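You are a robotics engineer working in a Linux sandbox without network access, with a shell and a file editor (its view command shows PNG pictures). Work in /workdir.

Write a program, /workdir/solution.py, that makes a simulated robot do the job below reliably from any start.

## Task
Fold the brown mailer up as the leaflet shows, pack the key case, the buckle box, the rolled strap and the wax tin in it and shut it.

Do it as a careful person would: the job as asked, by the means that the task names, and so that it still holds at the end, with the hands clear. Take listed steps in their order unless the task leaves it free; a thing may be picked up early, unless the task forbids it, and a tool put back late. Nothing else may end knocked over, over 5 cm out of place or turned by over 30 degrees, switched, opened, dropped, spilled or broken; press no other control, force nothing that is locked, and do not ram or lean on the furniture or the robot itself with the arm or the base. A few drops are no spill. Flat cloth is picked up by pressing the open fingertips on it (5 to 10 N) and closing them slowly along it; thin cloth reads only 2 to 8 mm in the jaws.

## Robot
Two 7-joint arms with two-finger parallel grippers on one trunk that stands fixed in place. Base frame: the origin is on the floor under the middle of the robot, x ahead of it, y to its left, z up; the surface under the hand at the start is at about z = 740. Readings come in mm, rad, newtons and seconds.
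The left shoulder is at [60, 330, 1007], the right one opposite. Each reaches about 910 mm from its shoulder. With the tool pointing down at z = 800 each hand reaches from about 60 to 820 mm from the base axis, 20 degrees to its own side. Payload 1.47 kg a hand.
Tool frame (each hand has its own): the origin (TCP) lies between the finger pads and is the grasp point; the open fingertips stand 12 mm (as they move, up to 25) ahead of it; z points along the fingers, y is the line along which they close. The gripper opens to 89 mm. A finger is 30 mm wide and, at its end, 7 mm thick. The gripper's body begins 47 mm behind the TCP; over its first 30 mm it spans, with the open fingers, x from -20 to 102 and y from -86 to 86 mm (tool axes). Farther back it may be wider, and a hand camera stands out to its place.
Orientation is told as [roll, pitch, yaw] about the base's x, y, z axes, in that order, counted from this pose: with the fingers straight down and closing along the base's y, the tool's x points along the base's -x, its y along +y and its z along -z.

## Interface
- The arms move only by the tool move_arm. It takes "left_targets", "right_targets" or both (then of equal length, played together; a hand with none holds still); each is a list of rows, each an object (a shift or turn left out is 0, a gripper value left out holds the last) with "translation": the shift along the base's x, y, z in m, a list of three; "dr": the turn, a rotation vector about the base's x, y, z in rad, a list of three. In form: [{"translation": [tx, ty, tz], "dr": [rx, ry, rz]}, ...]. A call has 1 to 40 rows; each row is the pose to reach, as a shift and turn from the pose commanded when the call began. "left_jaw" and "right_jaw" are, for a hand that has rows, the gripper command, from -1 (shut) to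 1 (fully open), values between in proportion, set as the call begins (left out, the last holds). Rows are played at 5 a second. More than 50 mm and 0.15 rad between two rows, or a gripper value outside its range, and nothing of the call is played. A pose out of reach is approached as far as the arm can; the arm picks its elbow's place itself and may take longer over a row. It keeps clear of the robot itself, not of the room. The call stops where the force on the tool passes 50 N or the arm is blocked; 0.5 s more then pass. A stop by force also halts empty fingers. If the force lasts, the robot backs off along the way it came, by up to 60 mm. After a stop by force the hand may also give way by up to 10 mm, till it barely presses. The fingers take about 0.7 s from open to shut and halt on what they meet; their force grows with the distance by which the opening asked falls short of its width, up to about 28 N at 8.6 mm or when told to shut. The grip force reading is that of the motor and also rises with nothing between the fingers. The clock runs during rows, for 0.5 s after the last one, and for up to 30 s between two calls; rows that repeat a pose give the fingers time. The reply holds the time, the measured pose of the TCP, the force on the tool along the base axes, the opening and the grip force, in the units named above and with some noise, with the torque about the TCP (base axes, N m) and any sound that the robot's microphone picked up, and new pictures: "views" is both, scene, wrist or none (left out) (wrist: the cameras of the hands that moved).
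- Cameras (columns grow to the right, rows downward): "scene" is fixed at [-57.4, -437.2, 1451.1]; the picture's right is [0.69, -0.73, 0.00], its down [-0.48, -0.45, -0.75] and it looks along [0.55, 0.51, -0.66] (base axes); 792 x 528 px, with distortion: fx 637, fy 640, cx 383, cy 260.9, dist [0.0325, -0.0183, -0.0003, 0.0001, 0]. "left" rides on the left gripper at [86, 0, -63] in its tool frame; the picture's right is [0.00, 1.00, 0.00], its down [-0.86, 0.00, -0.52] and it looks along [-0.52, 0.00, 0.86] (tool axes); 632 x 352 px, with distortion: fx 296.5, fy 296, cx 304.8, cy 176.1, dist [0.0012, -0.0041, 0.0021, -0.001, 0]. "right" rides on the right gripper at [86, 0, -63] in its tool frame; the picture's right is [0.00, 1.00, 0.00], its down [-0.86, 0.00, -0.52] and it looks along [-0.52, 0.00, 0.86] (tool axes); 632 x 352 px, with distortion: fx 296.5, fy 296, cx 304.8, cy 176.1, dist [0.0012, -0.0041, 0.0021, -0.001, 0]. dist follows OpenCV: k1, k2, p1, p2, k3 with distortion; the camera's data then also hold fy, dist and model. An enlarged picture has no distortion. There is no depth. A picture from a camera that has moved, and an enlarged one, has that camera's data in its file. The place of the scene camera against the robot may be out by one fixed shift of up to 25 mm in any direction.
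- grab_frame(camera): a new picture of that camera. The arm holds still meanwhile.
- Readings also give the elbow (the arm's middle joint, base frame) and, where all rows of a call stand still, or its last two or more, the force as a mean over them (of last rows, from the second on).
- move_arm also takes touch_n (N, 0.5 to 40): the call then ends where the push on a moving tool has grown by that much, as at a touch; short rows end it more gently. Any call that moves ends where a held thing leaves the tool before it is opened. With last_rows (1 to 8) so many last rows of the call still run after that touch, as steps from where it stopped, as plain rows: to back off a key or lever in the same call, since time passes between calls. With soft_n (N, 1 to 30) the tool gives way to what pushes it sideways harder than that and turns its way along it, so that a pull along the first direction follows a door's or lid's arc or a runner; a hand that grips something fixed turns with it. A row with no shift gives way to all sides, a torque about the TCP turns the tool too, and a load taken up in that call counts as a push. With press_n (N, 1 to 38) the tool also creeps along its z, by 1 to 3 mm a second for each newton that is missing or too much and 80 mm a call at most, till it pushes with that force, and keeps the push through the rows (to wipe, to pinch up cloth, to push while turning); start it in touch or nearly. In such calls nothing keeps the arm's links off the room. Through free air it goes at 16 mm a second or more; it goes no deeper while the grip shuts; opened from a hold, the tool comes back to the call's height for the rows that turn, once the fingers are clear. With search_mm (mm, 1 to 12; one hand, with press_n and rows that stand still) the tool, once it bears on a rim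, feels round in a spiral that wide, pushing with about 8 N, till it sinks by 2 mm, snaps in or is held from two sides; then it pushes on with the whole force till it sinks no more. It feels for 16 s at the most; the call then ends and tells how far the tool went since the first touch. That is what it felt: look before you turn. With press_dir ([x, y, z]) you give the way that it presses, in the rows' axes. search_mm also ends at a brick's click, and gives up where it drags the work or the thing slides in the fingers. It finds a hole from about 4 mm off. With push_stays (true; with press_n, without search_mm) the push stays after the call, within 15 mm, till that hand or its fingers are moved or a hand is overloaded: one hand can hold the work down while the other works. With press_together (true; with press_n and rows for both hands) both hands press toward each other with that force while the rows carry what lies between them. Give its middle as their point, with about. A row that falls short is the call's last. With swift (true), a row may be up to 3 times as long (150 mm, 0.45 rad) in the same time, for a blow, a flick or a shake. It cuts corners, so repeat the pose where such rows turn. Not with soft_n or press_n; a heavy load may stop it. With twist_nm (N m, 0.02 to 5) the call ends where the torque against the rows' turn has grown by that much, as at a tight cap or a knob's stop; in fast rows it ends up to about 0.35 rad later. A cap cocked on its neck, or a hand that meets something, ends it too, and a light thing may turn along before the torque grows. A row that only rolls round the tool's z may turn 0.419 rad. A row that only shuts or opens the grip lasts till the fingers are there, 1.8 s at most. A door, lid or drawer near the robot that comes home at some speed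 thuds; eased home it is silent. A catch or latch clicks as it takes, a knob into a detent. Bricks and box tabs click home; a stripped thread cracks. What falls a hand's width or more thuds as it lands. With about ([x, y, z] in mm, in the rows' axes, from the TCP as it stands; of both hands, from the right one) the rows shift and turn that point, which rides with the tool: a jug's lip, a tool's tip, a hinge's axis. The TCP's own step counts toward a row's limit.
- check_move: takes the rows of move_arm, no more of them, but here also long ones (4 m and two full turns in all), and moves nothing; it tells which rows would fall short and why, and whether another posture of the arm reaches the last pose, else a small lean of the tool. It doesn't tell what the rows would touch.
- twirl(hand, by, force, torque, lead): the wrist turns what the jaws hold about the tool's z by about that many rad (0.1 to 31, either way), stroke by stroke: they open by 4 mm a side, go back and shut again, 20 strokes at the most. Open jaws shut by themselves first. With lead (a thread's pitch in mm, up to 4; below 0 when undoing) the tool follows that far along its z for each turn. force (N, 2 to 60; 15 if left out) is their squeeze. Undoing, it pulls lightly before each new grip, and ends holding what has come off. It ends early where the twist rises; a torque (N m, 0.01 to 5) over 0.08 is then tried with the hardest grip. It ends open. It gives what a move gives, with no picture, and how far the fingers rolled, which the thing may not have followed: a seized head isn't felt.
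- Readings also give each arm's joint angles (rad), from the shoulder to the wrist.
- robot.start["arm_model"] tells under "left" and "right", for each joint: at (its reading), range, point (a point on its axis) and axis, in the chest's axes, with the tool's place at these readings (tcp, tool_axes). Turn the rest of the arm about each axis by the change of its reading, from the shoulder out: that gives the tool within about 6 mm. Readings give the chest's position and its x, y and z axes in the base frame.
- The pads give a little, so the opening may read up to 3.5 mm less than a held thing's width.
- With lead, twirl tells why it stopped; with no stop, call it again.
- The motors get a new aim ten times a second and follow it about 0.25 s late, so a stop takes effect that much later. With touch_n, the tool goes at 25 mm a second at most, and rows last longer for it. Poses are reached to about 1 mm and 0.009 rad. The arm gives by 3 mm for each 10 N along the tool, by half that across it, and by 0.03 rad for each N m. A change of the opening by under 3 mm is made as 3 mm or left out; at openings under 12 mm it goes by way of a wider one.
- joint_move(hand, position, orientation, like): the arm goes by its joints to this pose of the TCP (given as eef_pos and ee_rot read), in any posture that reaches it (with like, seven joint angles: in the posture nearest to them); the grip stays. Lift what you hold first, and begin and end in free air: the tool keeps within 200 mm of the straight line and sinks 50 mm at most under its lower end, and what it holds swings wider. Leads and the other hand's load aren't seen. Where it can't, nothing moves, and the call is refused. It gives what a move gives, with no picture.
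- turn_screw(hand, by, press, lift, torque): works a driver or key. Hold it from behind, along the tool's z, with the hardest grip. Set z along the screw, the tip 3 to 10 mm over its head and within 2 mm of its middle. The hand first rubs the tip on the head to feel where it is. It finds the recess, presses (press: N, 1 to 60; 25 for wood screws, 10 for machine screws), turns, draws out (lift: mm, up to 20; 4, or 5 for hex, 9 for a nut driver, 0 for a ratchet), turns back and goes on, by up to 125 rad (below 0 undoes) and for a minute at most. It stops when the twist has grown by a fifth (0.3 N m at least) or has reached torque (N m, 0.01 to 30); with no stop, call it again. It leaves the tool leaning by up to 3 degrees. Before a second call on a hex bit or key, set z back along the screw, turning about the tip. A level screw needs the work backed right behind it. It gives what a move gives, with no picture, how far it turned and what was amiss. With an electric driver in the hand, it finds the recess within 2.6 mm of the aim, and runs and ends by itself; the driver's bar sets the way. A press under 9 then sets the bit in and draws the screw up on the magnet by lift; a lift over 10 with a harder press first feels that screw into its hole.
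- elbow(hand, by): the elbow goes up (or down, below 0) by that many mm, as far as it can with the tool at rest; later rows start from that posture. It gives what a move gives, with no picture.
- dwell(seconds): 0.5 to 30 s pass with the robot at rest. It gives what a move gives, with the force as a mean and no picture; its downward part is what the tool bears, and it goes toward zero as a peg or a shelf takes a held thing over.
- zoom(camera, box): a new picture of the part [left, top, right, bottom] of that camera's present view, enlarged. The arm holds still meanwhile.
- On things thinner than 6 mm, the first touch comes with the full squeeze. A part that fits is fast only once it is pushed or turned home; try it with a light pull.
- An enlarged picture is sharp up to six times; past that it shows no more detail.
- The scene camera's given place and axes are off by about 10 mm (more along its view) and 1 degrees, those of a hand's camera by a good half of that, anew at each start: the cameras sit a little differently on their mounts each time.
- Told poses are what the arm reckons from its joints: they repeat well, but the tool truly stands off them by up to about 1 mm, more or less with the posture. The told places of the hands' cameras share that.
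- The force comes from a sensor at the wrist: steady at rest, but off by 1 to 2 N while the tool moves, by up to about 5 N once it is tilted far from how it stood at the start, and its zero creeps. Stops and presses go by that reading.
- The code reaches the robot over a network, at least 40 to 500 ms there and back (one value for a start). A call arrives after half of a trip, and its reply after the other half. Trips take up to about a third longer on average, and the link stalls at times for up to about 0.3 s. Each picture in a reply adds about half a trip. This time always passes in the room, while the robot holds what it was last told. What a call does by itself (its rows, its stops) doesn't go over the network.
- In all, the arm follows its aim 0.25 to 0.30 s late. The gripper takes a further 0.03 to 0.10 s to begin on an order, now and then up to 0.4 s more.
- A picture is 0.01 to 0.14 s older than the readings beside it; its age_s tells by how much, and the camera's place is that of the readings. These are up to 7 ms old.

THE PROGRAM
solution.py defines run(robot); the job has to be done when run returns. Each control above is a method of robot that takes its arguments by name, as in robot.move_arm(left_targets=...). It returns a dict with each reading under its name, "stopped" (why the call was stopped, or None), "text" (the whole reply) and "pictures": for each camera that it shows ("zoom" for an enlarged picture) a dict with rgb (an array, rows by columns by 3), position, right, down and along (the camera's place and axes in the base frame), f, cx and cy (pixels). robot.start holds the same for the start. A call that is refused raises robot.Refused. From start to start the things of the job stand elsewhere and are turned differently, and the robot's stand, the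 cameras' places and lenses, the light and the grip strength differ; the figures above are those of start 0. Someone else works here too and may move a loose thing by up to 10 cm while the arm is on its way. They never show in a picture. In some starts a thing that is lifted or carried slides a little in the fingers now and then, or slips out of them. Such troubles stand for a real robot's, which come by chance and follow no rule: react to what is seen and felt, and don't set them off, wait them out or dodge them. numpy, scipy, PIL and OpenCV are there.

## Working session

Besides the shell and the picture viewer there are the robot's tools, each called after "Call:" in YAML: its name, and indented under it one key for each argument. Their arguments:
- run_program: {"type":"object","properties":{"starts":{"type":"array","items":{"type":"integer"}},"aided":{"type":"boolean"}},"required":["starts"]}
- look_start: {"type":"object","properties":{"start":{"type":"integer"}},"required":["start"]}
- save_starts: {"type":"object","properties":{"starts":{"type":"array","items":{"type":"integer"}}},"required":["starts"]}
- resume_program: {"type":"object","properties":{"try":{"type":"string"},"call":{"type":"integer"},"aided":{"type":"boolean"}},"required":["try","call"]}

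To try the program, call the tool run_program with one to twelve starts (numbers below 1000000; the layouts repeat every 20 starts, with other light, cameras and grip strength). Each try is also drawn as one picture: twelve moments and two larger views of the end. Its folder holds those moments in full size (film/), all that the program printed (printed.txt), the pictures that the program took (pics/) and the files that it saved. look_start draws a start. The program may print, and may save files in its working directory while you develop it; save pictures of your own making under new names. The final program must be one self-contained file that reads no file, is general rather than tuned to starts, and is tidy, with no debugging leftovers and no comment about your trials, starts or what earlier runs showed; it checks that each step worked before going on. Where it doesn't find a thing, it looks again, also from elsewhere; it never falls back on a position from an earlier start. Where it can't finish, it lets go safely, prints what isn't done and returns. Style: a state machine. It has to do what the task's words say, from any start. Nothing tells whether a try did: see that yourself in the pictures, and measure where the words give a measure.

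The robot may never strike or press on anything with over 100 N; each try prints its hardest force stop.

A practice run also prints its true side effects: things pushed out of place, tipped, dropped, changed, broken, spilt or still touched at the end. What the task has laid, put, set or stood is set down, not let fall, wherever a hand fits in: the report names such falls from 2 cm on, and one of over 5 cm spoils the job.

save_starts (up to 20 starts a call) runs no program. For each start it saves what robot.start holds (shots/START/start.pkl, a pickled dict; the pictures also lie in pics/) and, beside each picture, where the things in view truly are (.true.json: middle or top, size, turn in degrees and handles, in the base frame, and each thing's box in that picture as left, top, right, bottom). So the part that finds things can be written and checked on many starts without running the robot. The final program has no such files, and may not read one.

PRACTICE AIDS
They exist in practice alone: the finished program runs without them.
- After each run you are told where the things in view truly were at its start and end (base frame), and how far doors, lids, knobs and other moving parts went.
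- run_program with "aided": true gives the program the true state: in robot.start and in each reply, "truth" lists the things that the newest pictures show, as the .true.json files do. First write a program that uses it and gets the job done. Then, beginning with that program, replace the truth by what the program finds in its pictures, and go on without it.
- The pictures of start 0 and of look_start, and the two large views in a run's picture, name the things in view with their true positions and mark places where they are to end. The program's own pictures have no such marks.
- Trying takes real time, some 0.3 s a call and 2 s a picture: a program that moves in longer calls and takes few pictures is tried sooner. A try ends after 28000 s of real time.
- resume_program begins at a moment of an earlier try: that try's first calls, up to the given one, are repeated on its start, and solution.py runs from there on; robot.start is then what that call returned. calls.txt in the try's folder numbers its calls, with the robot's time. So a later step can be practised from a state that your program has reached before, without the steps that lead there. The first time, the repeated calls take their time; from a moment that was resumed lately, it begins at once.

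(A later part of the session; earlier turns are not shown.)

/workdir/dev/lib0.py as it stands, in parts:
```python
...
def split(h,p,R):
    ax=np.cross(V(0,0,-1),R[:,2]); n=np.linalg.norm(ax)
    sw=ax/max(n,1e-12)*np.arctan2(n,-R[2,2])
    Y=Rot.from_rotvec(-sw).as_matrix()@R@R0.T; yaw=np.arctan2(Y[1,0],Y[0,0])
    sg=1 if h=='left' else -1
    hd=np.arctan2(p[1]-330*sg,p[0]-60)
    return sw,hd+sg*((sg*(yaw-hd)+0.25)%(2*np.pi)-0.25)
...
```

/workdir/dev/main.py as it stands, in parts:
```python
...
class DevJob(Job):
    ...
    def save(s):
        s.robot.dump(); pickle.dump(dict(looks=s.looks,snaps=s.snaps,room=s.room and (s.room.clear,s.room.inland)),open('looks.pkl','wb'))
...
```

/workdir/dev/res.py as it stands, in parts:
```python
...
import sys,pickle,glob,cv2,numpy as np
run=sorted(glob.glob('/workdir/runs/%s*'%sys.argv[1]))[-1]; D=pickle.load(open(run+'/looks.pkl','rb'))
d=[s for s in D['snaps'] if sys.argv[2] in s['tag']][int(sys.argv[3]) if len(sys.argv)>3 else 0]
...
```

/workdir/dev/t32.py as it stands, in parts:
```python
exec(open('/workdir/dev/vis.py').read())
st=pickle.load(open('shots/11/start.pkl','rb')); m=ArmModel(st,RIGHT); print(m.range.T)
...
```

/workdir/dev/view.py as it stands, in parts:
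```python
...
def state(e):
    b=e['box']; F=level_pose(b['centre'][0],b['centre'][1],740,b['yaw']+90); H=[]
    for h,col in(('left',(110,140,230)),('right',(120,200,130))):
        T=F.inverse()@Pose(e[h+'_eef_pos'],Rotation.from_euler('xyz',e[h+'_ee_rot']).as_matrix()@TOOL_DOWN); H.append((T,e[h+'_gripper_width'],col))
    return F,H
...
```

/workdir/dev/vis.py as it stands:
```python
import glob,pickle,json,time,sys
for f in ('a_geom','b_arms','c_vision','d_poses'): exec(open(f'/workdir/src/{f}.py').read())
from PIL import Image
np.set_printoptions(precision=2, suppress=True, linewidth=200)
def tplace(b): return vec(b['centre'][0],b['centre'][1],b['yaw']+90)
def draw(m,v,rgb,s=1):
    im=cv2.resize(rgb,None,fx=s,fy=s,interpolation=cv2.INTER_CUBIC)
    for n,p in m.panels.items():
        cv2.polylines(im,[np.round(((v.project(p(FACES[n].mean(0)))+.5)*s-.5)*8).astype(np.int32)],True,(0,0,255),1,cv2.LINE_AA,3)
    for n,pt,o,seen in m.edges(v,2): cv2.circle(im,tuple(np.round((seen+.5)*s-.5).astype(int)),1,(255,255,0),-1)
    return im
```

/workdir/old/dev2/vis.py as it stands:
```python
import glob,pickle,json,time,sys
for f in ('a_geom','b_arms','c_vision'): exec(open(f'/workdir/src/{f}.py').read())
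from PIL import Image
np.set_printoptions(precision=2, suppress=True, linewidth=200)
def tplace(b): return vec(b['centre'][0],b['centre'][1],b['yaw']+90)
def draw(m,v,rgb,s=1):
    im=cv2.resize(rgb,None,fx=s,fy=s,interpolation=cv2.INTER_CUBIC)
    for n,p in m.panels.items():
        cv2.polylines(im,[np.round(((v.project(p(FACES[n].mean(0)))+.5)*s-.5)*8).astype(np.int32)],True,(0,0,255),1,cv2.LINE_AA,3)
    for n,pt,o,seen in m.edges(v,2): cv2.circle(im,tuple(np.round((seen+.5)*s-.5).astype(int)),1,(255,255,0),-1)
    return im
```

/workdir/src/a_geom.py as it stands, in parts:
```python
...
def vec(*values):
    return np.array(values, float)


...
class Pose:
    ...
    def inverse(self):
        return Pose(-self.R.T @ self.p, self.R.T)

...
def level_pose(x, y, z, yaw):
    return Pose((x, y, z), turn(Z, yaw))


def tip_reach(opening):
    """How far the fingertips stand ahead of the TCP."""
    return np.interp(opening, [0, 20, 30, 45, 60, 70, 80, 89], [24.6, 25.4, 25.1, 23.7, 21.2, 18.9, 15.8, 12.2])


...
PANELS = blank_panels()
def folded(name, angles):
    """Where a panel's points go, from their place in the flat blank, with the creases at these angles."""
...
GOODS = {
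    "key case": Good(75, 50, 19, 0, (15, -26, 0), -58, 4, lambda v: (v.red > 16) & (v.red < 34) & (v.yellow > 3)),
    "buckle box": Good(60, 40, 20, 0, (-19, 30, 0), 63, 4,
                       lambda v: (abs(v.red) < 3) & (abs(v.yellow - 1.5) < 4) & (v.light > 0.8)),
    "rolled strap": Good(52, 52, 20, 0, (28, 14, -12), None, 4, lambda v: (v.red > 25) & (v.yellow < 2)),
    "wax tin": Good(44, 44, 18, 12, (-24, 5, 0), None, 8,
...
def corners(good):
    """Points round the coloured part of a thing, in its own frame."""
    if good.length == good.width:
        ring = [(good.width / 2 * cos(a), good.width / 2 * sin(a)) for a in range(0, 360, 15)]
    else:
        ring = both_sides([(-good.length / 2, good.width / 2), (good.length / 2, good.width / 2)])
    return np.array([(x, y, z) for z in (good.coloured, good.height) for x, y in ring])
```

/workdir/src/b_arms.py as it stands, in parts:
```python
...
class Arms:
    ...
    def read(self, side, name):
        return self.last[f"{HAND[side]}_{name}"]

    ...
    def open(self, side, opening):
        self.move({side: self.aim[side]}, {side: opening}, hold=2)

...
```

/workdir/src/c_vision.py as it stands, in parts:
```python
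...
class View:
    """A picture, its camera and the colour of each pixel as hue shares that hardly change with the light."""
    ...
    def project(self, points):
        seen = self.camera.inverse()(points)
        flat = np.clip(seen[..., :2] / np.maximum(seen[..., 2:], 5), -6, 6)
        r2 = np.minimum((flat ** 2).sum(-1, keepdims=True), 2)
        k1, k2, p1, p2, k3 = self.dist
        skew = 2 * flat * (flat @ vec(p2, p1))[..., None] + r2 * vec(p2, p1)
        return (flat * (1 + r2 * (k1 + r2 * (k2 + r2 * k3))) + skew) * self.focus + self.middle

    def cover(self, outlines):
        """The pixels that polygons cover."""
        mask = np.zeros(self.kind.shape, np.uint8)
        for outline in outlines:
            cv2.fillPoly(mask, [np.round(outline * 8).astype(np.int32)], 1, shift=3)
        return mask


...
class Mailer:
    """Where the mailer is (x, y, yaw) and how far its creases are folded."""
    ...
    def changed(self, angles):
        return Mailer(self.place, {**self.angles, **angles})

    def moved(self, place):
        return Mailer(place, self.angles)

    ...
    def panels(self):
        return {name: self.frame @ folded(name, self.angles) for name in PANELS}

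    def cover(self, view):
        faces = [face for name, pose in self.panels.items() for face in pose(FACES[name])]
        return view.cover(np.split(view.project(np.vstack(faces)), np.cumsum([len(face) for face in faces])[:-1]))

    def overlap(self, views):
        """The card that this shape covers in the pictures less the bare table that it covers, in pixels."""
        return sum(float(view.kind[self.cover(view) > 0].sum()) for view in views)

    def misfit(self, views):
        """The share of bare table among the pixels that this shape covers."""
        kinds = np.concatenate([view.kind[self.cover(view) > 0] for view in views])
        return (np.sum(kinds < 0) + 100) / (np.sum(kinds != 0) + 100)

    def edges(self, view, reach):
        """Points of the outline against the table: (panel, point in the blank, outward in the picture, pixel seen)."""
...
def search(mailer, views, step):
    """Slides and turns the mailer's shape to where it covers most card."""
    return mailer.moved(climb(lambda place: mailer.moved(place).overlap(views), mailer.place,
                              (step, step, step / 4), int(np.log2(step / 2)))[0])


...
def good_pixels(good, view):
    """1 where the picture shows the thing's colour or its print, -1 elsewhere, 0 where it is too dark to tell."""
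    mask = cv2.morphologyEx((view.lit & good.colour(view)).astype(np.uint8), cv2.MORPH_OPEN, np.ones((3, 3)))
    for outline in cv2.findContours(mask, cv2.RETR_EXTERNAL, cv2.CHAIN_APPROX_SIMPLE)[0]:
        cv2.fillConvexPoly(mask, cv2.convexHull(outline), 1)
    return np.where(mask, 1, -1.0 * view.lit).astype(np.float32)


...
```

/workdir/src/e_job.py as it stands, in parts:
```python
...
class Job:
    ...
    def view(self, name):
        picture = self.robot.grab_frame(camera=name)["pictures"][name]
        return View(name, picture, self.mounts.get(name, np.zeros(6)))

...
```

```bash
cd /workdir && cat > dev/t33.py <<'E'
exec(open('/workdir/dev/view.py').read().split("if __"+"name__")[0])
for run in sorted(glob.glob('/workdir/runs/%s*'%sys.argv[1])):
    log=pickle.load(open(run+'/log.pkl','rb')); line=''; last=None
    for e in log:
        if not e['tag'].startswith('lift') or e['what']!='move_arm': continue
        side=0 if 'left' in e['tag'] else 1; n=('left','right')[side]
        F,H=state(e); T=H[side][0]; tip=T(vec(0,0,tip_reach(0)))
        if abs(tip[0]+75.5)>9.5 or tip[2]>75:
            if line: print(run[-7:],last,line); line=''
            continue
        q=folded(n+' inner',e['ang']).inverse()(tip); f=np.array(e.get(n+'_mean force',e[n+'_force']))@F.R; last=n
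        line+=f" | {e['ang'][n+' outer']:.0f}: z{q[2]:.1f} y{abs(q[1]):.0f} f{f[0]:.1f},{f[1]:.1f},{f[2]:.1f}"
E
python3 dev/t33.py 057
```

```text
start21 left  | 0: z11.3 y206 f0.3,0.2,0.4 | 0: z11.3 y206 f0.2,0.3,0.2 | 0: z11.5 y206 f0.1,0.3,0.3 | 0: z11.5 y206 f0.1,0.3,0.2 | 0: z1.4 y207 f0.2,0.2,0.3 | 0: z-1.2 y206 f-1.2,0.6,4.7 | 0: z-0.2 y207 f-2.6,0.7,0.2 | 0: z-0.2 y207 f-6.0,1.4,-0.0 | 4: z-0.7 y206 f-6.1,1.2,-0.2 | 8: z-0.5 y206 f-5.0,0.1,-0.6 | 13: z-1.0 y206 f-5.4,1.0,-0.9 | 21: z-1.0 y206 f-5.1,0.3,-1.2 | 32: z-1.0 y206 f-5.3,1.9,-0.2 | 40: z0.6 y205 f-3.9,0.6,-0.5
start21 right  | 0: z11.6 y205 f0.1,0.2,-0.3
start21 right  | 0: z-0.2 y206 f-3.0,1.0,-0.3 | 1: z-0.2 y206 f-5.2,-0.1,-0.3 | 4: z-0.2 y206 f-6.1,0.5,-0.7 | 8: z-0.6 y206 f-4.6,0.2,-0.7 | 13: z-0.7 y206 f-5.1,-0.1,-1.4 | 18: z0.4 y207 f-4.4,-0.3,-1.3 | 26: z1.7 y208 f-4.7,-0.5,-1.5 | 36: z1.9 y208 f-6.9,-1.3,-0.3
start24 left  | 0: z11.4 y206 f0.3,-0.1,0.4 | 0: z11.4 y206 f0.2,-0.1,0.2
start24 left  | 0: z-0.3 y206 f-2.2,0.7,0.0 | 0: z0.0 y206 f-5.8,1.2,0.1 | 4: z-0.2 y206 f-5.3,1.4,-0.4 | 8: z-0.8 y206 f-5.0,0.7,-0.6 | 13: z-0.9 y206 f-5.4,1.1,-0.9 | 21: z-0.3 y205 f-4.9,-0.2,-1.4 | 31: z1.1 y205 f-4.4,1.5,0.1 | 39: z1.4 y206 f-4.4,0.5,-0.8
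start24 right  | 0: z12.6 y206 f0.2,0.0,0.5 | 0: z11.6 y207 f0.4,-0.2,0.1 | 0: z11.8 y207 f0.4,-0.2,0.1 | 0: z11.8 y207 f0.4,-0.2,0.3 | 0: z1.5 y207 f0.6,-0.1,0.1 | 0: z-0.4 y206 f-0.0,-0.7,3.3 | 0: z-0.2 y207 f-2.7,0.2,-0.1 | 1: z0.1 y207 f-4.7,0.6,-0.1 | 4: z-0.1 y207 f-6.1,-0.0,-0.6 | 8: z-0.4 y207 f-4.2,-0.3,-0.8 | 12: z-0.8 y207 f-5.0,-0.1,-1.6 | 18: z0.8 y207 f-5.1,-0.5,-0.6 | 2: z56.3 y191 f0.5,-0.3,0.2
start24 right  | 2: z8.8 y205 f0.5,0.4,0.5 | 2: z8.3 y205 f0.8,-0.2,0.1 | 2: z8.4 y205 f0.6,-0.2,0.2 | 2: z8.4 y205 f0.9,-0.1,0.2 | 2: z-1.2 y205 f0.6,-0.3,0.2 | 2: z-4.1 y205 f0.6,-0.4,3.0 | 2: z-4.1 y205 f-6.6,-0.5,2.8 | 2: z-4.2 y205 f-4.5,-0.8,1.7 | 2: z-4.1 y206 f-6.3,-1.6,2.8 | 2: z-4.2 y206 f-4.5,-0.8,1.8 | 2: z-4.2 y206 f-4.4,-0.8,1.7 | 5: z-4.2 y205 f-4.5,-0.6,0.3 | 9: z-4.2 y205 f-4.6,-0.4,0.0 | 15: z-4.3 y205 f-5.6,-0.1,-0.4 | 20: z-3.4 y205 f-4.4,-0.6,-1.4 | 26: z2.5 y206 f-3.5,-1.6,-0.5 | 6: z64.3 y184 f0.7,-0.4,0.4
start24 right  | 6: z2.3 y205 f0.8,-0.4,0.4
start24 right  | 6: z-9.8 y206 f-2.1,0.1,0.4 | 6: z-9.7 y206 f-6.6,-0.2,0.2 | 6: z-9.7 y206 f-5.2,-0.8,0.3 | 10: z-9.7 y205 f-4.6,-0.2,-0.1 | 14: z-9.8 y205 f-4.7,0.6,-0.4 | 18: z-9.5 y204 f-3.9,0.2,-0.1 | 24: z-8.1 y205 f-4.8,-0.5,-1.0 | 34: z-7.2 y204 f-4.4,-0.3,-2.0 | 43: z-7.7 y204 f-4.2,-0.4,-0.3
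start35 left  | 0: z10.8 y205 f-0.1,0.3,0.5 | 0: z10.8 y205 f-0.1,0.3,0.6
start35 left  | 0: z1.5 y205 f0.0,0.1,0.5 | 0: z-0.4 y205 f-1.6,0.6,6.7 | 0: z-0.1 y205 f-2.8,1.5,0.8 | 0: z-0.0 y205 f-5.5,0.8,0.4 | 4: z-0.1 y205 f-5.5,0.8,-0.1 | 8: z-0.3 y205 f-5.3,0.3,-0.4 | 13: z-0.6 y204 f-5.3,0.3,-0.8 | 21: z-0.9 y205 f-6.2,1.4,-0.6 | 32: z-0.2 y205 f-4.8,1.4,-0.1 | 41: z0.1 y205 f-5.4,1.4,0.2
start35 right  | 0: z12.5 y206 f-0.6,0.2,-0.2
start35 right  | 0: z-0.5 y206 f-4.4,0.6,-0.2 | 0: z-0.5 y207 f-6.3,0.5,-0.5 | 4: z-0.8 y207 f-6.0,-0.5,-1.0 | 8: z-1.2 y207 f-7.4,-0.6,-1.4 | 12: z-1.3 y206 f-5.7,-0.6,-1.7 | 1: z41.2 y199 f-2.5,-0.6,-0.9 | 1: z59.3 y190 f-0.6,-0.2,-0.5
start35 right  | 1: z11.9 y206 f-0.2,-0.0,0.0 | 1: z11.4 y206 f-0.5,-0.3,-0.2
start35 right  | 1: z1.6 y206 f-0.6,-0.2,-0.2 | 1: z-1.2 y206 f-1.1,-0.7,2.1 | 1: z-1.3 y206 f-3.3,0.7,-0.4 | 1: z-1.0 y206 f-7.4,0.1,-0.4 | 1: z-1.1 y206 f-6.4,0.3,-0.4 | 5: z-1.6 y207 f-6.3,0.5,-0.9 | 9: z-1.8 y207 f-6.1,0.5,-1.3 | 14: z-2.1 y207 f-5.9,-0.1,-1.5 | 19: z-1.1 y207 f-5.1,-0.7,-2.1 | 28: z-0.6 y207 f-6.6,-1.4,-0.9 | 37: z-0.0 y207 f-6.2,-2.0,-0.3
start39 left  | 0: z-0.7 y205 f-4.8,0.3,-0.3 | 1: z-0.7 y206 f-5.4,-0.4,-0.5 | 0: z-0.6 y206 f-6.5,1.4,-0.0 | 4: z-1.0 y205 f-6.0,0.9,-0.8 | 8: z-1.2 y205 f-5.9,0.9,-1.0 | 13: z-1.2 y205 f-5.2,-0.5,-1.4 | 22: z-1.4 y205 f-5.4,0.2,-1.7 | 32: z-0.6 y205 f-6.2,1.3,-0.7 | 40: z-0.3 y206 f-5.0,0.5,-1.2
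start39 right  | 0: z1.3 y206 f-2.6,-0.5,-0.4 | 1: z1.3 y206 f-5.3,0.0,-0.3 | 4: z1.2 y206 f-6.1,-0.8,-0.8 | 8: z0.8 y206 f-6.0,-0.5,-1.2 | 13: z0.8 y206 f-5.5,-0.0,-1.6 | 19: z1.3 y206 f-4.9,-0.6,-2.2 | 4: z55.3 y192 f0.1,0.1,-0.2
start39 right  | 4: z5.6 y206 f0.1,-0.1,-0.1
start39 right  | 4: z-5.4 y205 f-2.3,-1.0,5.4 | 4: z-4.4 y206 f-1.6,-0.5,0.0 | 4: z-4.3 y206 f-5.9,-0.2,0.1 | 8: z-4.7 y206 f-6.0,0.1,-0.6 | 12: z-4.7 y206 f-5.8,0.2,-0.9 | 17: z-4.8 y205 f-6.6,0.8,-1.4 | 23: z-5.4 y205 f-3.6,0.7,-0.8 | 34: z-5.9 y205 f-4.7,0.6,-2.5 | 44: z-6.0 y205 f-5.9,0.4,-2.6
```

```bash
cd /workdir && sed -n 38,68p dev/c3.py | cut -c1-230; python3 dev/view.py run=057_start35 views=side s=2.0 "at=(0,0,100)" 445 446 447 448 450 451 | grep -v gap | cut -c1-260 | sed 's/.right back ear.*lid/lid/' 
```

```text
    T=tuck_frame(a,t); L=folded('lid',{'back':90,'lid':a}); c=CARD/2*np.tan(np.radians(t/2))
    u=np.sqrt(w*w-((r+c)*sin(t))**2)-(r+c)*cos(t)-c
    p,q=T(vec(252+r,y,0)),L(vec(252-u,y,0))
    return fingers((p+q)/2,np.cross(q-p,Y),-Y,w)
def tuck_in(robot,A,F):
    robot.tag='in'; stop=backstop(F)
    def at(a,t,r,n): return A.bearing(RIGHT,F@corner(a,t,r),n*F.R@tuck_frame(a,t).R[:,2])
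    def follow(way):
        for p,q in zip(way,way[1:]):
            robot.expect(lid=q[0],tuck=q[1]); p,q=vec(*p),vec(*q); W=[p+(q-p)*f for f in sweep(0,1,3/(abs(q-p)@[2,1,0,0]))]
            A.move({RIGHT:[at(*w) for w in W],LEFT:[A.bearing(LEFT,stop,-F.R@X*max(0,-n*cos(a+t)-2)) for a,t,r,n in W]},hold=2)
            print('   want',q)
    first=F@corner(44,50,44)
    A.swing_to(RIGHT,first+F.R@vec(0,-150,60),F@corner(58,90,40))
    A.move({RIGHT:[first+Z*40,first+Z*5]},jaws={RIGHT:54},step=25)
    follow([(44,50,44,0),(52,66,43,1),(55,85,41,3),(56,112,38,4.5),(63,112,36,4.5),(71,104,33,4)])
    robot.expect(lid=80,tuck=95)
    def on(a,u,tilt): return F@fingers(folded('lid',{'back':90,'lid':a})(vec(127+u,-25,0)),lean(X,tilt),-Y,54,X)
    last=corner(71,104,33); u=(folded('lid',{'back':90,'lid':71}).inverse()@last)(vec(0,27*np.sign(last.R[0,1]),tip_reach(54)))[0]-127
    print('u',u,last.R[:,2])
    A.move({LEFT:[backstop(F,10),backstop(F,10)+Z*90,backstop(F,10)+F.R@vec(-60,240,120)]},step=25)
    A.move({RIGHT:[on(71,u,0),on(72,u,10),on(76,u,10),on(82,u,8)]},step=3,hold=2,views='both')
    A.move({RIGHT:on(82,u,8)+Z*60},step=8,jaws={RIGHT:54})
    def top(a,gap=0): return F@on_lid(a,108,-20,-Y,gap)
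    A.move({RIGHT:[top(68,25),top(68,3)]},step=20,jaws={RIGHT:0})
    robot.expect(lid=90,tuck=90)
    A.move({RIGHT:[top(a) for a in sweep(68,86,2)]},hold=2)
    A.move({RIGHT:[top(a) for a in sweep(86,89,0.5)]},hold=2)
    A.move({RIGHT:[top(a) for a in sweep(89,93,0.5)]},hold=2)
    A.move({RIGHT:[top(90,10),top(90,80)]},step=15,views='both')
    A.dwell(10)
445 shut the lid {'right wing': 88.1, lid': 52.7, 'right outer': 89.6, 'tuck': 111.1, 'right top': 89.2, 'right inner': 90.2, 'left wing': 87.7, 'left back ear': 89.6, 'left top': 88.6, 'left inner': 90.8, 'left outer': 8
   L tip [ 80.8 -25.5  41.8] [(0.4, 'plate-1', 'back'), (0.6, 'plate1', 'back'), (0.6, 'plate1', 'lid')]
   R tip [-20.6 -25.3 104. ] [(-0.9, 'plate-1', 'lid'), (-0.7, 'plate1', 'tuck')]
446 shut the lid {'right wing': 88.2, lid': 57.7, 'right outer': 89.6, 'tuck': 112.8, 'right top': 89.2, 'right inner': 90.2, 'left wing': 87.7, 'left back ear': 89.6, 'left top': 88.6, 'left inner': 90.8, 'left outer': 8
   L tip [ 80.6 -25.6  41.8] [(0.4, 'plate-1', 'back'), (0.6, 'plate1', 'back'), (0.6, 'plate1', 'lid')]
   R tip [-23.1 -25.2  95.3] [(-0.3, 'plate-1', 'lid'), (-0.2, 'plate1', 'tuck')]
447 shut the lid {'right wing': 88.4, lid': 63.6, 'right outer': 89.6, 'tuck': 111.1, 'right top': 89.2, 'right inner': 90.2, 'left wing': 87.7, 'left back ear': 89.6, 'left top': 88.6, 'left inner': 90.8, 'left outer': 8
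   L tip [ 79.9 -26.5  41. ] [(0.0, 'plate-1', 'back'), (0.4, 'plate1', 'back'), (0.8, 'plate1', 'lid')]
   R tip [-27.9 -25.8  85.4] [(-0.7, 'plate-1', 'lid'), (0.0, 'plate1', 'tuck')]
448 shut the lid {'right wing': 88.5, lid': 66.6, 'right outer': 89.6, 'tuck': 109.5, 'right top': 89.2, 'right inner': 90.2, 'left wing': 87.7, 'left back ear': 89.6, 'left top': 88.6, 'left inner': 90.8, 'left outer': 8
   L tip [ 80.  -26.5  41. ] [(0.0, 'plate-1', 'back'), (0.5, 'plate1', 'back'), (1.0, 'plate1', 'lid')]
   R tip [-29.7 -25.6  82.3] [(-1.0, 'plate-1', 'lid'), (0.2, 'plate1', 'tuck')]
450 shut the lid {'right wing': 88.7, lid': 75.6, 'right outer': 89.6, 'tuck': 100.5, 'right top': 89.2, 'right inner': 90.2, 'left wing': 87.7, 'left back ear': 89.6, 'left top': 88.6, 'left inner': 90.8, 'left outer': 8
   L tip [ 39.8 217.  161.7] []
   R tip [-34.7 -25.5  75.5] [(-1.2, 'plate-1', 'lid'), (-0.5, 'plate1', 'tuck'), (3.5, 'plate1', 'front')]
451 shut the lid {'right wing': 89.0, lid': 90.9, 'right outer': 89.6, 'tuck': 88.7, 'right top': 89.2, 'right inner': 90.2, 'left wing': 87.7, 'left back ear': 89.6, 'left top': 88.6, 'left inner': 90.8, 'left outer': 89
   L tip [ 49.9 225.7 161.9] []
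   R tip [-35.1 -25.9  60.9] [(-4.5, 'plate-1', 'lid'), (-0.6, 'plate1', 'front'), (-0.6, 'rib-1', 'lid'), (3.0, 'plate1', 'lid'), (3.1, 'plate1', 'tuck')]
```

View /workdir/pics/v.png

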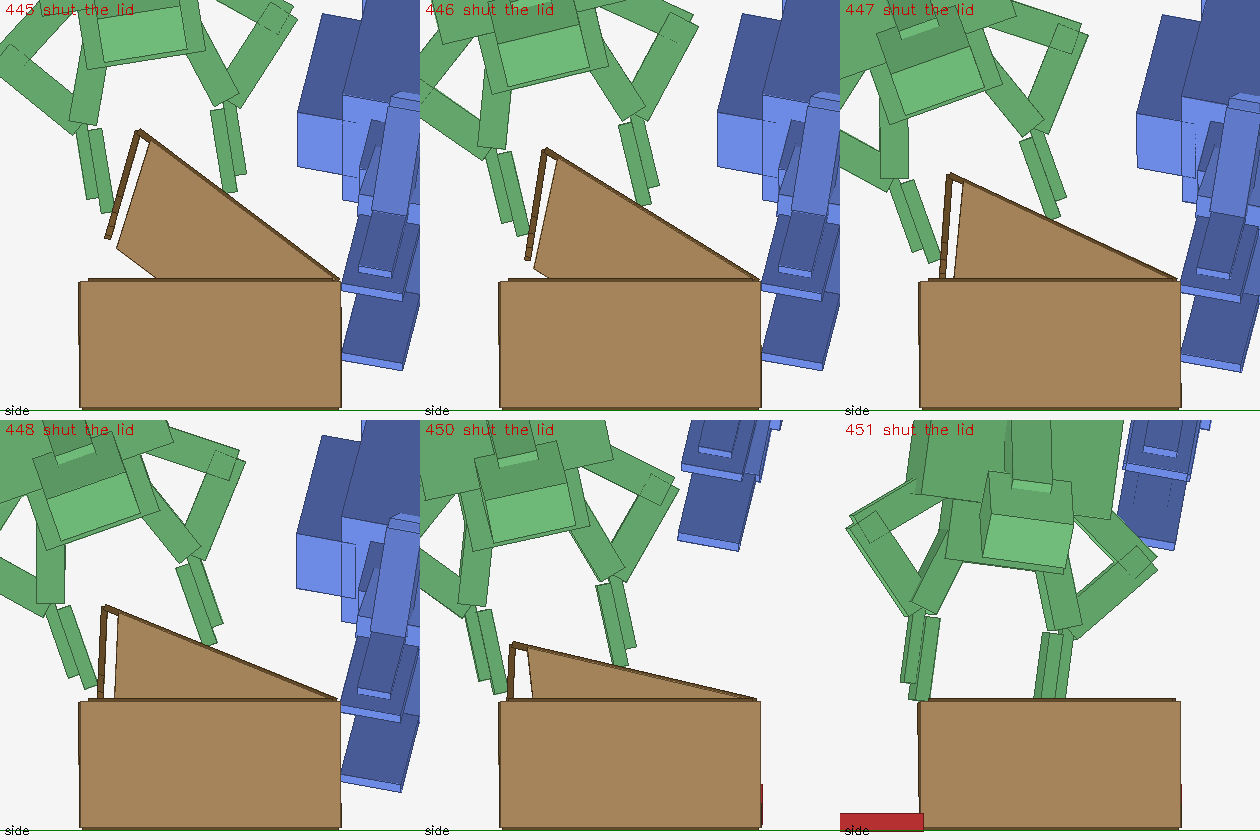

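```bash
cd /workdir && ls runs/057_start39/pics | tail -4; cat runs/057_start39/pics/$(ls runs/057_start39/pics | grep json | tail -1) | cut -c1-400; cat > dev/lk.py <<'E'
exec(open('/workdir/dev/vis.py').read())
def load(run):
    run=sorted(glob.glob('/workdir/runs/%s*'%run))[-1]; return run,pickle.load(open(run+'/looks.pkl','rb'))['looks']
def picture(run,looks,n):
    views=[l for l in looks if l['kind']=='view']; files=sorted(f for f in glob.glob(run+'/pics/*.png') if not f.split('/')[-1].startswith('000_'))
    i=[l['n'] for l in views].index(n); f=files[i]; assert views[i]['name'] in f.split('/')[-1],(f,views[i]['name'])
    d=json.load(open(f[:-3]+'json')); d['rgb']=np.array(Image.open(f).convert('RGB')); return views[i],d
def getview(run,looks,n):
    l,d=picture(run,looks,n); v=View(l['name'],d,l['mount']); v.rgb=d['rgb']; return l,v
def sheet(ims,per,name='v'):
    ims=list(ims)
    while len(ims)%per: ims.append(ims[0]*0)
    Image.fromarray(np.vstack([np.hstack(ims[i:i+per]) for i in range(0,len(ims),per)])).save('/workdir/pics/%s.png'%name)
E
cat > dev/t34.py <<'E'
exec(open('/workdir/dev/lk.py').read())
ims=[]
for r in ('057_start35','057_start39'):
    run,looks=load(r); ns=[l['n'] for l in looks if l['kind']=='view' and l['tag']=='pack the key case']; print(ns)
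    for n in (ns[0],ns[1],ns[2],ns[-1]):
        l,v=getview(run,looks,n); im=v.rgb.copy()
        for k,g in GOODS.items():
            t=l['things'].get(k)
            if not t: continue
            P=level_pose(*t['centre'],t['yaw'])-Z*g.height/2
            cv2.polylines(im,[cv2.convexHull(np.round(v.project(P(corners(g)))*8).astype(np.int32))],True,(0,0,255),1,cv2.LINE_AA,3)
            if k in('key case','buckle box'): cv2.drawContours(im,cv2.findContours((good_pixels(g,v)>0).astype(np.uint8),cv2.RETR_EXTERNAL,cv2.CHAIN_APPROX_SIMPLE)[0],-1,(255,255,0) if k=='key case' else (0,255,255),1)
        ims.append(im)
    print(l['things']['key case'])
sheet(ims,2)
E
python3 dev/t34.py
```

```text
447_right.json
447_right.png
450_right.json
450_right.png
{"position": [133.4, 134.0, 927.2], "right": [0.069, 0.9976, 0.0004], "down": [0.8553, -0.0594, 0.5146], "along": [0.5134, -0.0352, -0.8574], "f": 296.5, "cx": 304.8, "cy": 176.1, "fy": 296.0, "dist": [0.0012, -0.0041, 0.0021, -0.001, 0], "model": "radial", "age_s": 0.047}
[311, 314, 316, 322, 323, 325]
{'name': 'key case', 'centre': [519.0, 130.0, 838.0], 'size': [75.0, 50.0, 19.0], 'yaw': 22.0, 'tilt': 0, 'foot_top_z': [828.0, 848.0]}
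[312, 315, 317, 323, 324, 326]
{'name': 'key case', 'centre': [520.0, 135.0, 836.0], 'size': [75.0, 50.0, 19.0], 'yaw': 22.0, 'tilt': 0, 'foot_top_z': [826.0, 846.0]}
```

View /workdir/pics/v.png

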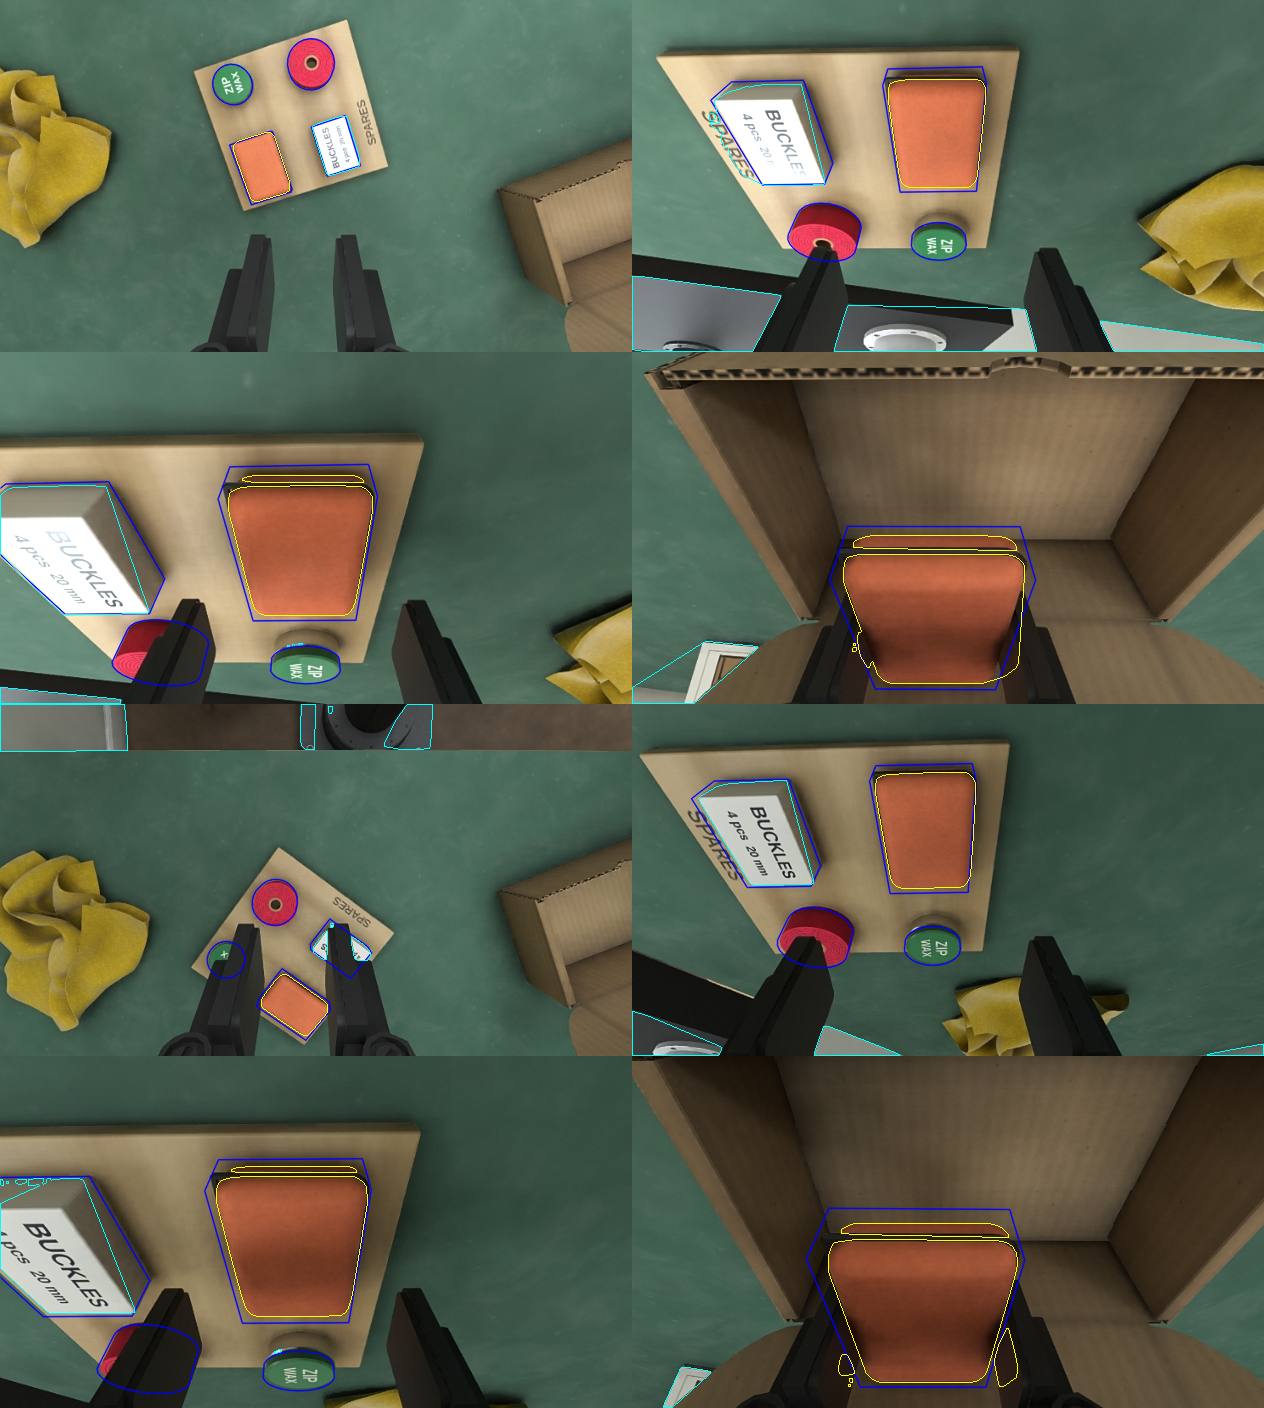

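```bash
cd /workdir && cat > dev/t35.py <<'E'
exec(open('/workdir/dev/lk.py').read())
ims=[]
for r,tag,k in (('057_start35','fold the wings in',0),('057_start21','check the box',0),('057_start21','roll the left side in',0)):
    run,looks=load(r); L=[l for l in looks if l['kind']!='view' and l['tag']==tag][k]
    m=Mailer(L['truth'][0],{**dict.fromkeys(PANELS,0),**L['truth'][1]})
    for n,_ in L['shots']:
        l,v=getview(run,looks,n); im=draw(m,v,v.rgb); bad=(m.cover(v)>0)&(v.kind<0); im[bad]=(255,0,255)
        if 'check' in tag: im[v.kind>0]=im[v.kind>0]*.6+np.array([100,0,0])
        ims.append(im)
sheet(ims,2)
E
python3 dev/t35.py
```

```text
(no output)
```

View /workdir/pics/v.png

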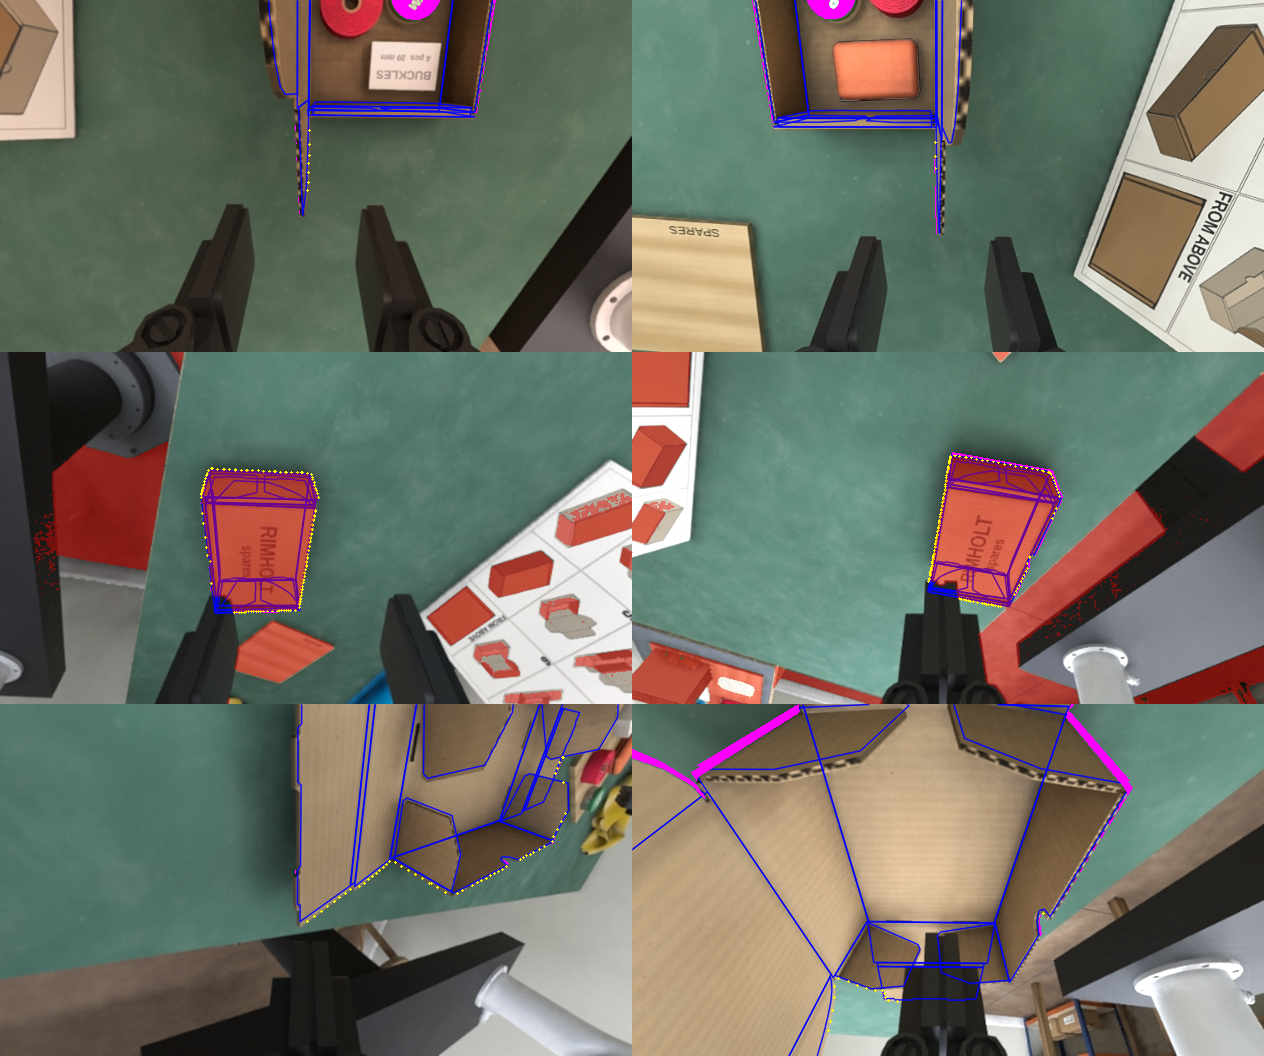

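```bash
cd /workdir && cat > dev/t36.py <<'E'
exec(open('/workdir/dev/lk.py').read())
from collections import defaultdict
D=defaultdict(list)
for r in sorted(glob.glob('/workdir/runs/057*')):
    run,looks=load(r.split('/')[-1])
    for L in looks:
        if L['kind'] not in('look','measure'): continue
        m=Mailer(L['truth'][0],{**dict.fromkeys(PANELS,0),**L['truth'][1]})
        for n,_ in L['shots']:
            l,v=getview(run,looks,n); G=defaultdict(list)
            for name,pt,out,seen in m.edges(v,10):
                P=m.panels[name](pt); d=v.camera.inverse()(P)[2]; off=(seen-v.project(P))@out*d/296
                o=np.array(PANELS[name][3]); e=np.roll(o,-1,0); k=np.argmin([abs(np.linalg.norm(pt[:2]-a)+np.linalg.norm(pt[:2]-b)-np.linalg.norm(a-b)) for a,b in zip(o,e)])
                mid=(o[k]+e[k])/2; G[(name.replace('left ','').replace('right ',''),round(mid[0]),round(abs(mid[1])),'fold' if m.angles.get(name,0)>40 else 'flat')].append(off)
            for k,x in G.items():
                if len(x)>2: D[k].append(np.median(x))
for k in sorted(D):
    if len(D[k])>5: print(k,len(D[k]),'%.1f +- %.1f'%(np.mean(D[k]),np.std(D[k])))
E
python3 dev/t36.py; cat > dev/t37.py <<'E'
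exec(open('/workdir/dev/lk.py').read())
run,looks=load('057_start21'); L=[l for l in looks if l['kind']=='measure'][-2:]
for L in L:
  views=[getview(run,looks,n)[1] for n,_ in L['shots']]; m=Mailer(*L['before']); print(L['tag'],m.place,L['truth'][0],L['unseen'],L['after'][0])
  for x,y in ((0,0),(70,0),(-70,0),(0,70),(0,-70)):
    s=search(m.moved(m.place+(x,y,0)),views,16); print(s.place,s.overlap(views),s.misfit(views))
  t=m.moved(L['truth'][0]); print([(a,round(t.changed({'lid':a}).overlap(views))) for a in (-20,0,16,40,60,80,90)])
E
python3 dev/t37.py
```

```text
('back', 64, 0, 'fold') 9 -0.3 +- 0.6
('back', 96, 100, 'fold') 6 0.0 +- 0.8
('back', 127, 0, 'fold') 16 0.9 +- 0.8
('back ear', 89, 159, 'flat') 38 0.1 +- 0.8
('back ear', 89, 159, 'fold') 6 0.6 +- 0.3
('back ear', 96, 100, 'fold') 21 -0.7 +- 1.9
('back ear', 116, 147, 'flat') 36 0.2 +- 0.9
('back ear', 123, 117, 'flat') 35 0.2 +- 1.0
('back ear', 123, 117, 'fold') 11 0.3 +- 0.8
('floor', -64, 0, 'flat') 28 -0.9 +- 3.4
('floor', 0, 103, 'flat') 45 0.7 +- 1.3
('front', -126, 55, 'flat') 18 0.1 +- 0.9
('front', -126, 55, 'fold') 55 1.0 +- 1.0
('front', -95, 100, 'fold') 24 0.4 +- 1.3
('front', -64, 0, 'fold') 56 -1.7 +- 2.6
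('front ear', -123, 117, 'flat') 20 0.1 +- 0.7
('front ear', -123, 117, 'fold') 6 0.1 +- 0.4
('front ear', -116, 147, 'flat') 16 0.4 +- 0.6
('front ear', -116, 147, 'fold') 6 0.5 +- 0.7
('front ear', -96, 100, 'fold') 58 0.3 +- 1.7
('front ear', -89, 159, 'flat') 18 0.2 +- 0.7
('front ear', -66, 128, 'flat') 16 -0.7 +- 0.9
('inner', -60, 203, 'flat') 85 0.6 +- 1.4
('inner', -34, 236, 'flat') 35 0.5 +- 1.1
('inner', 0, 234, 'flat') 27 0.0 +- 1.0
('inner', 34, 236, 'flat') 18 -0.4 +- 1.0
('inner', 60, 203, 'flat') 65 -0.3 +- 1.3
('lid', 127, 0, 'fold') 18 0.2 +- 1.2
('outer', -65, 134, 'flat') 47 0.5 +- 1.1
('outer', -65, 134, 'fold') 65 -0.3 +- 1.4
('outer', 0, 103, 'fold') 69 -0.5 +- 1.1
('outer', 0, 166, 'fold') 36 1.2 +- 1.0
('outer', 65, 134, 'flat') 7 -0.4 +- 1.2
('outer', 65, 134, 'fold') 70 -0.0 +- 0.8
('top', 0, 166, 'fold') 74 -0.1 +- 0.9
('tuck', 269, 87, 'flat') 15 0.4 +- 0.7
('tuck', 308, 0, 'flat') 10 0.2 +- 1.3
('wing', 159, 132, 'flat') 10 -0.5 +- 1.0
('wing', 204, 146, 'flat') 19 -0.1 +- 0.7
('wing', 235, 119, 'flat') 25 0.3 +- 0.9
recover [447. 124.  17.] [440. 124.  18.] {} [439.75 125.42  17.56]
[439.  126.   17.5] 26614.0 0.009907578558225508
[365. 148.  97.] 20598.0 0.18055728712130656
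[439.  126.   17.5] 26614.0 0.009907578558225508
[439.  126.   17.5] 26614.0 0.009907578558225508
[439.  126.   17.5] 26614.0 0.009907578558225508
[(-20, 9473), (0, 19037), (16, 24934), (40, 23420), (60, 23320), (80, 26341), (90, 26523)]
check the box [439.75 125.42  17.56] [440. 124.  18.] {} [439.64 125.44  17.55]
[439.75 125.42  18.06] 26359.0 0.015176692145784867
[357.75 149.42  94.56] 20257.0 0.18365297090304153
[439.75 125.42  17.06] 26378.0 0.0143775872264932
[439.75 125.42  18.06] 26359.0 0.015176692145784867
[439.75 125.42  18.06] 26359.0 0.015176692145784867
[(-20, 8540), (0, 17405), (16, 24593), (40, 23456), (60, 23004), (80, 26067), (90, 26280)]
```

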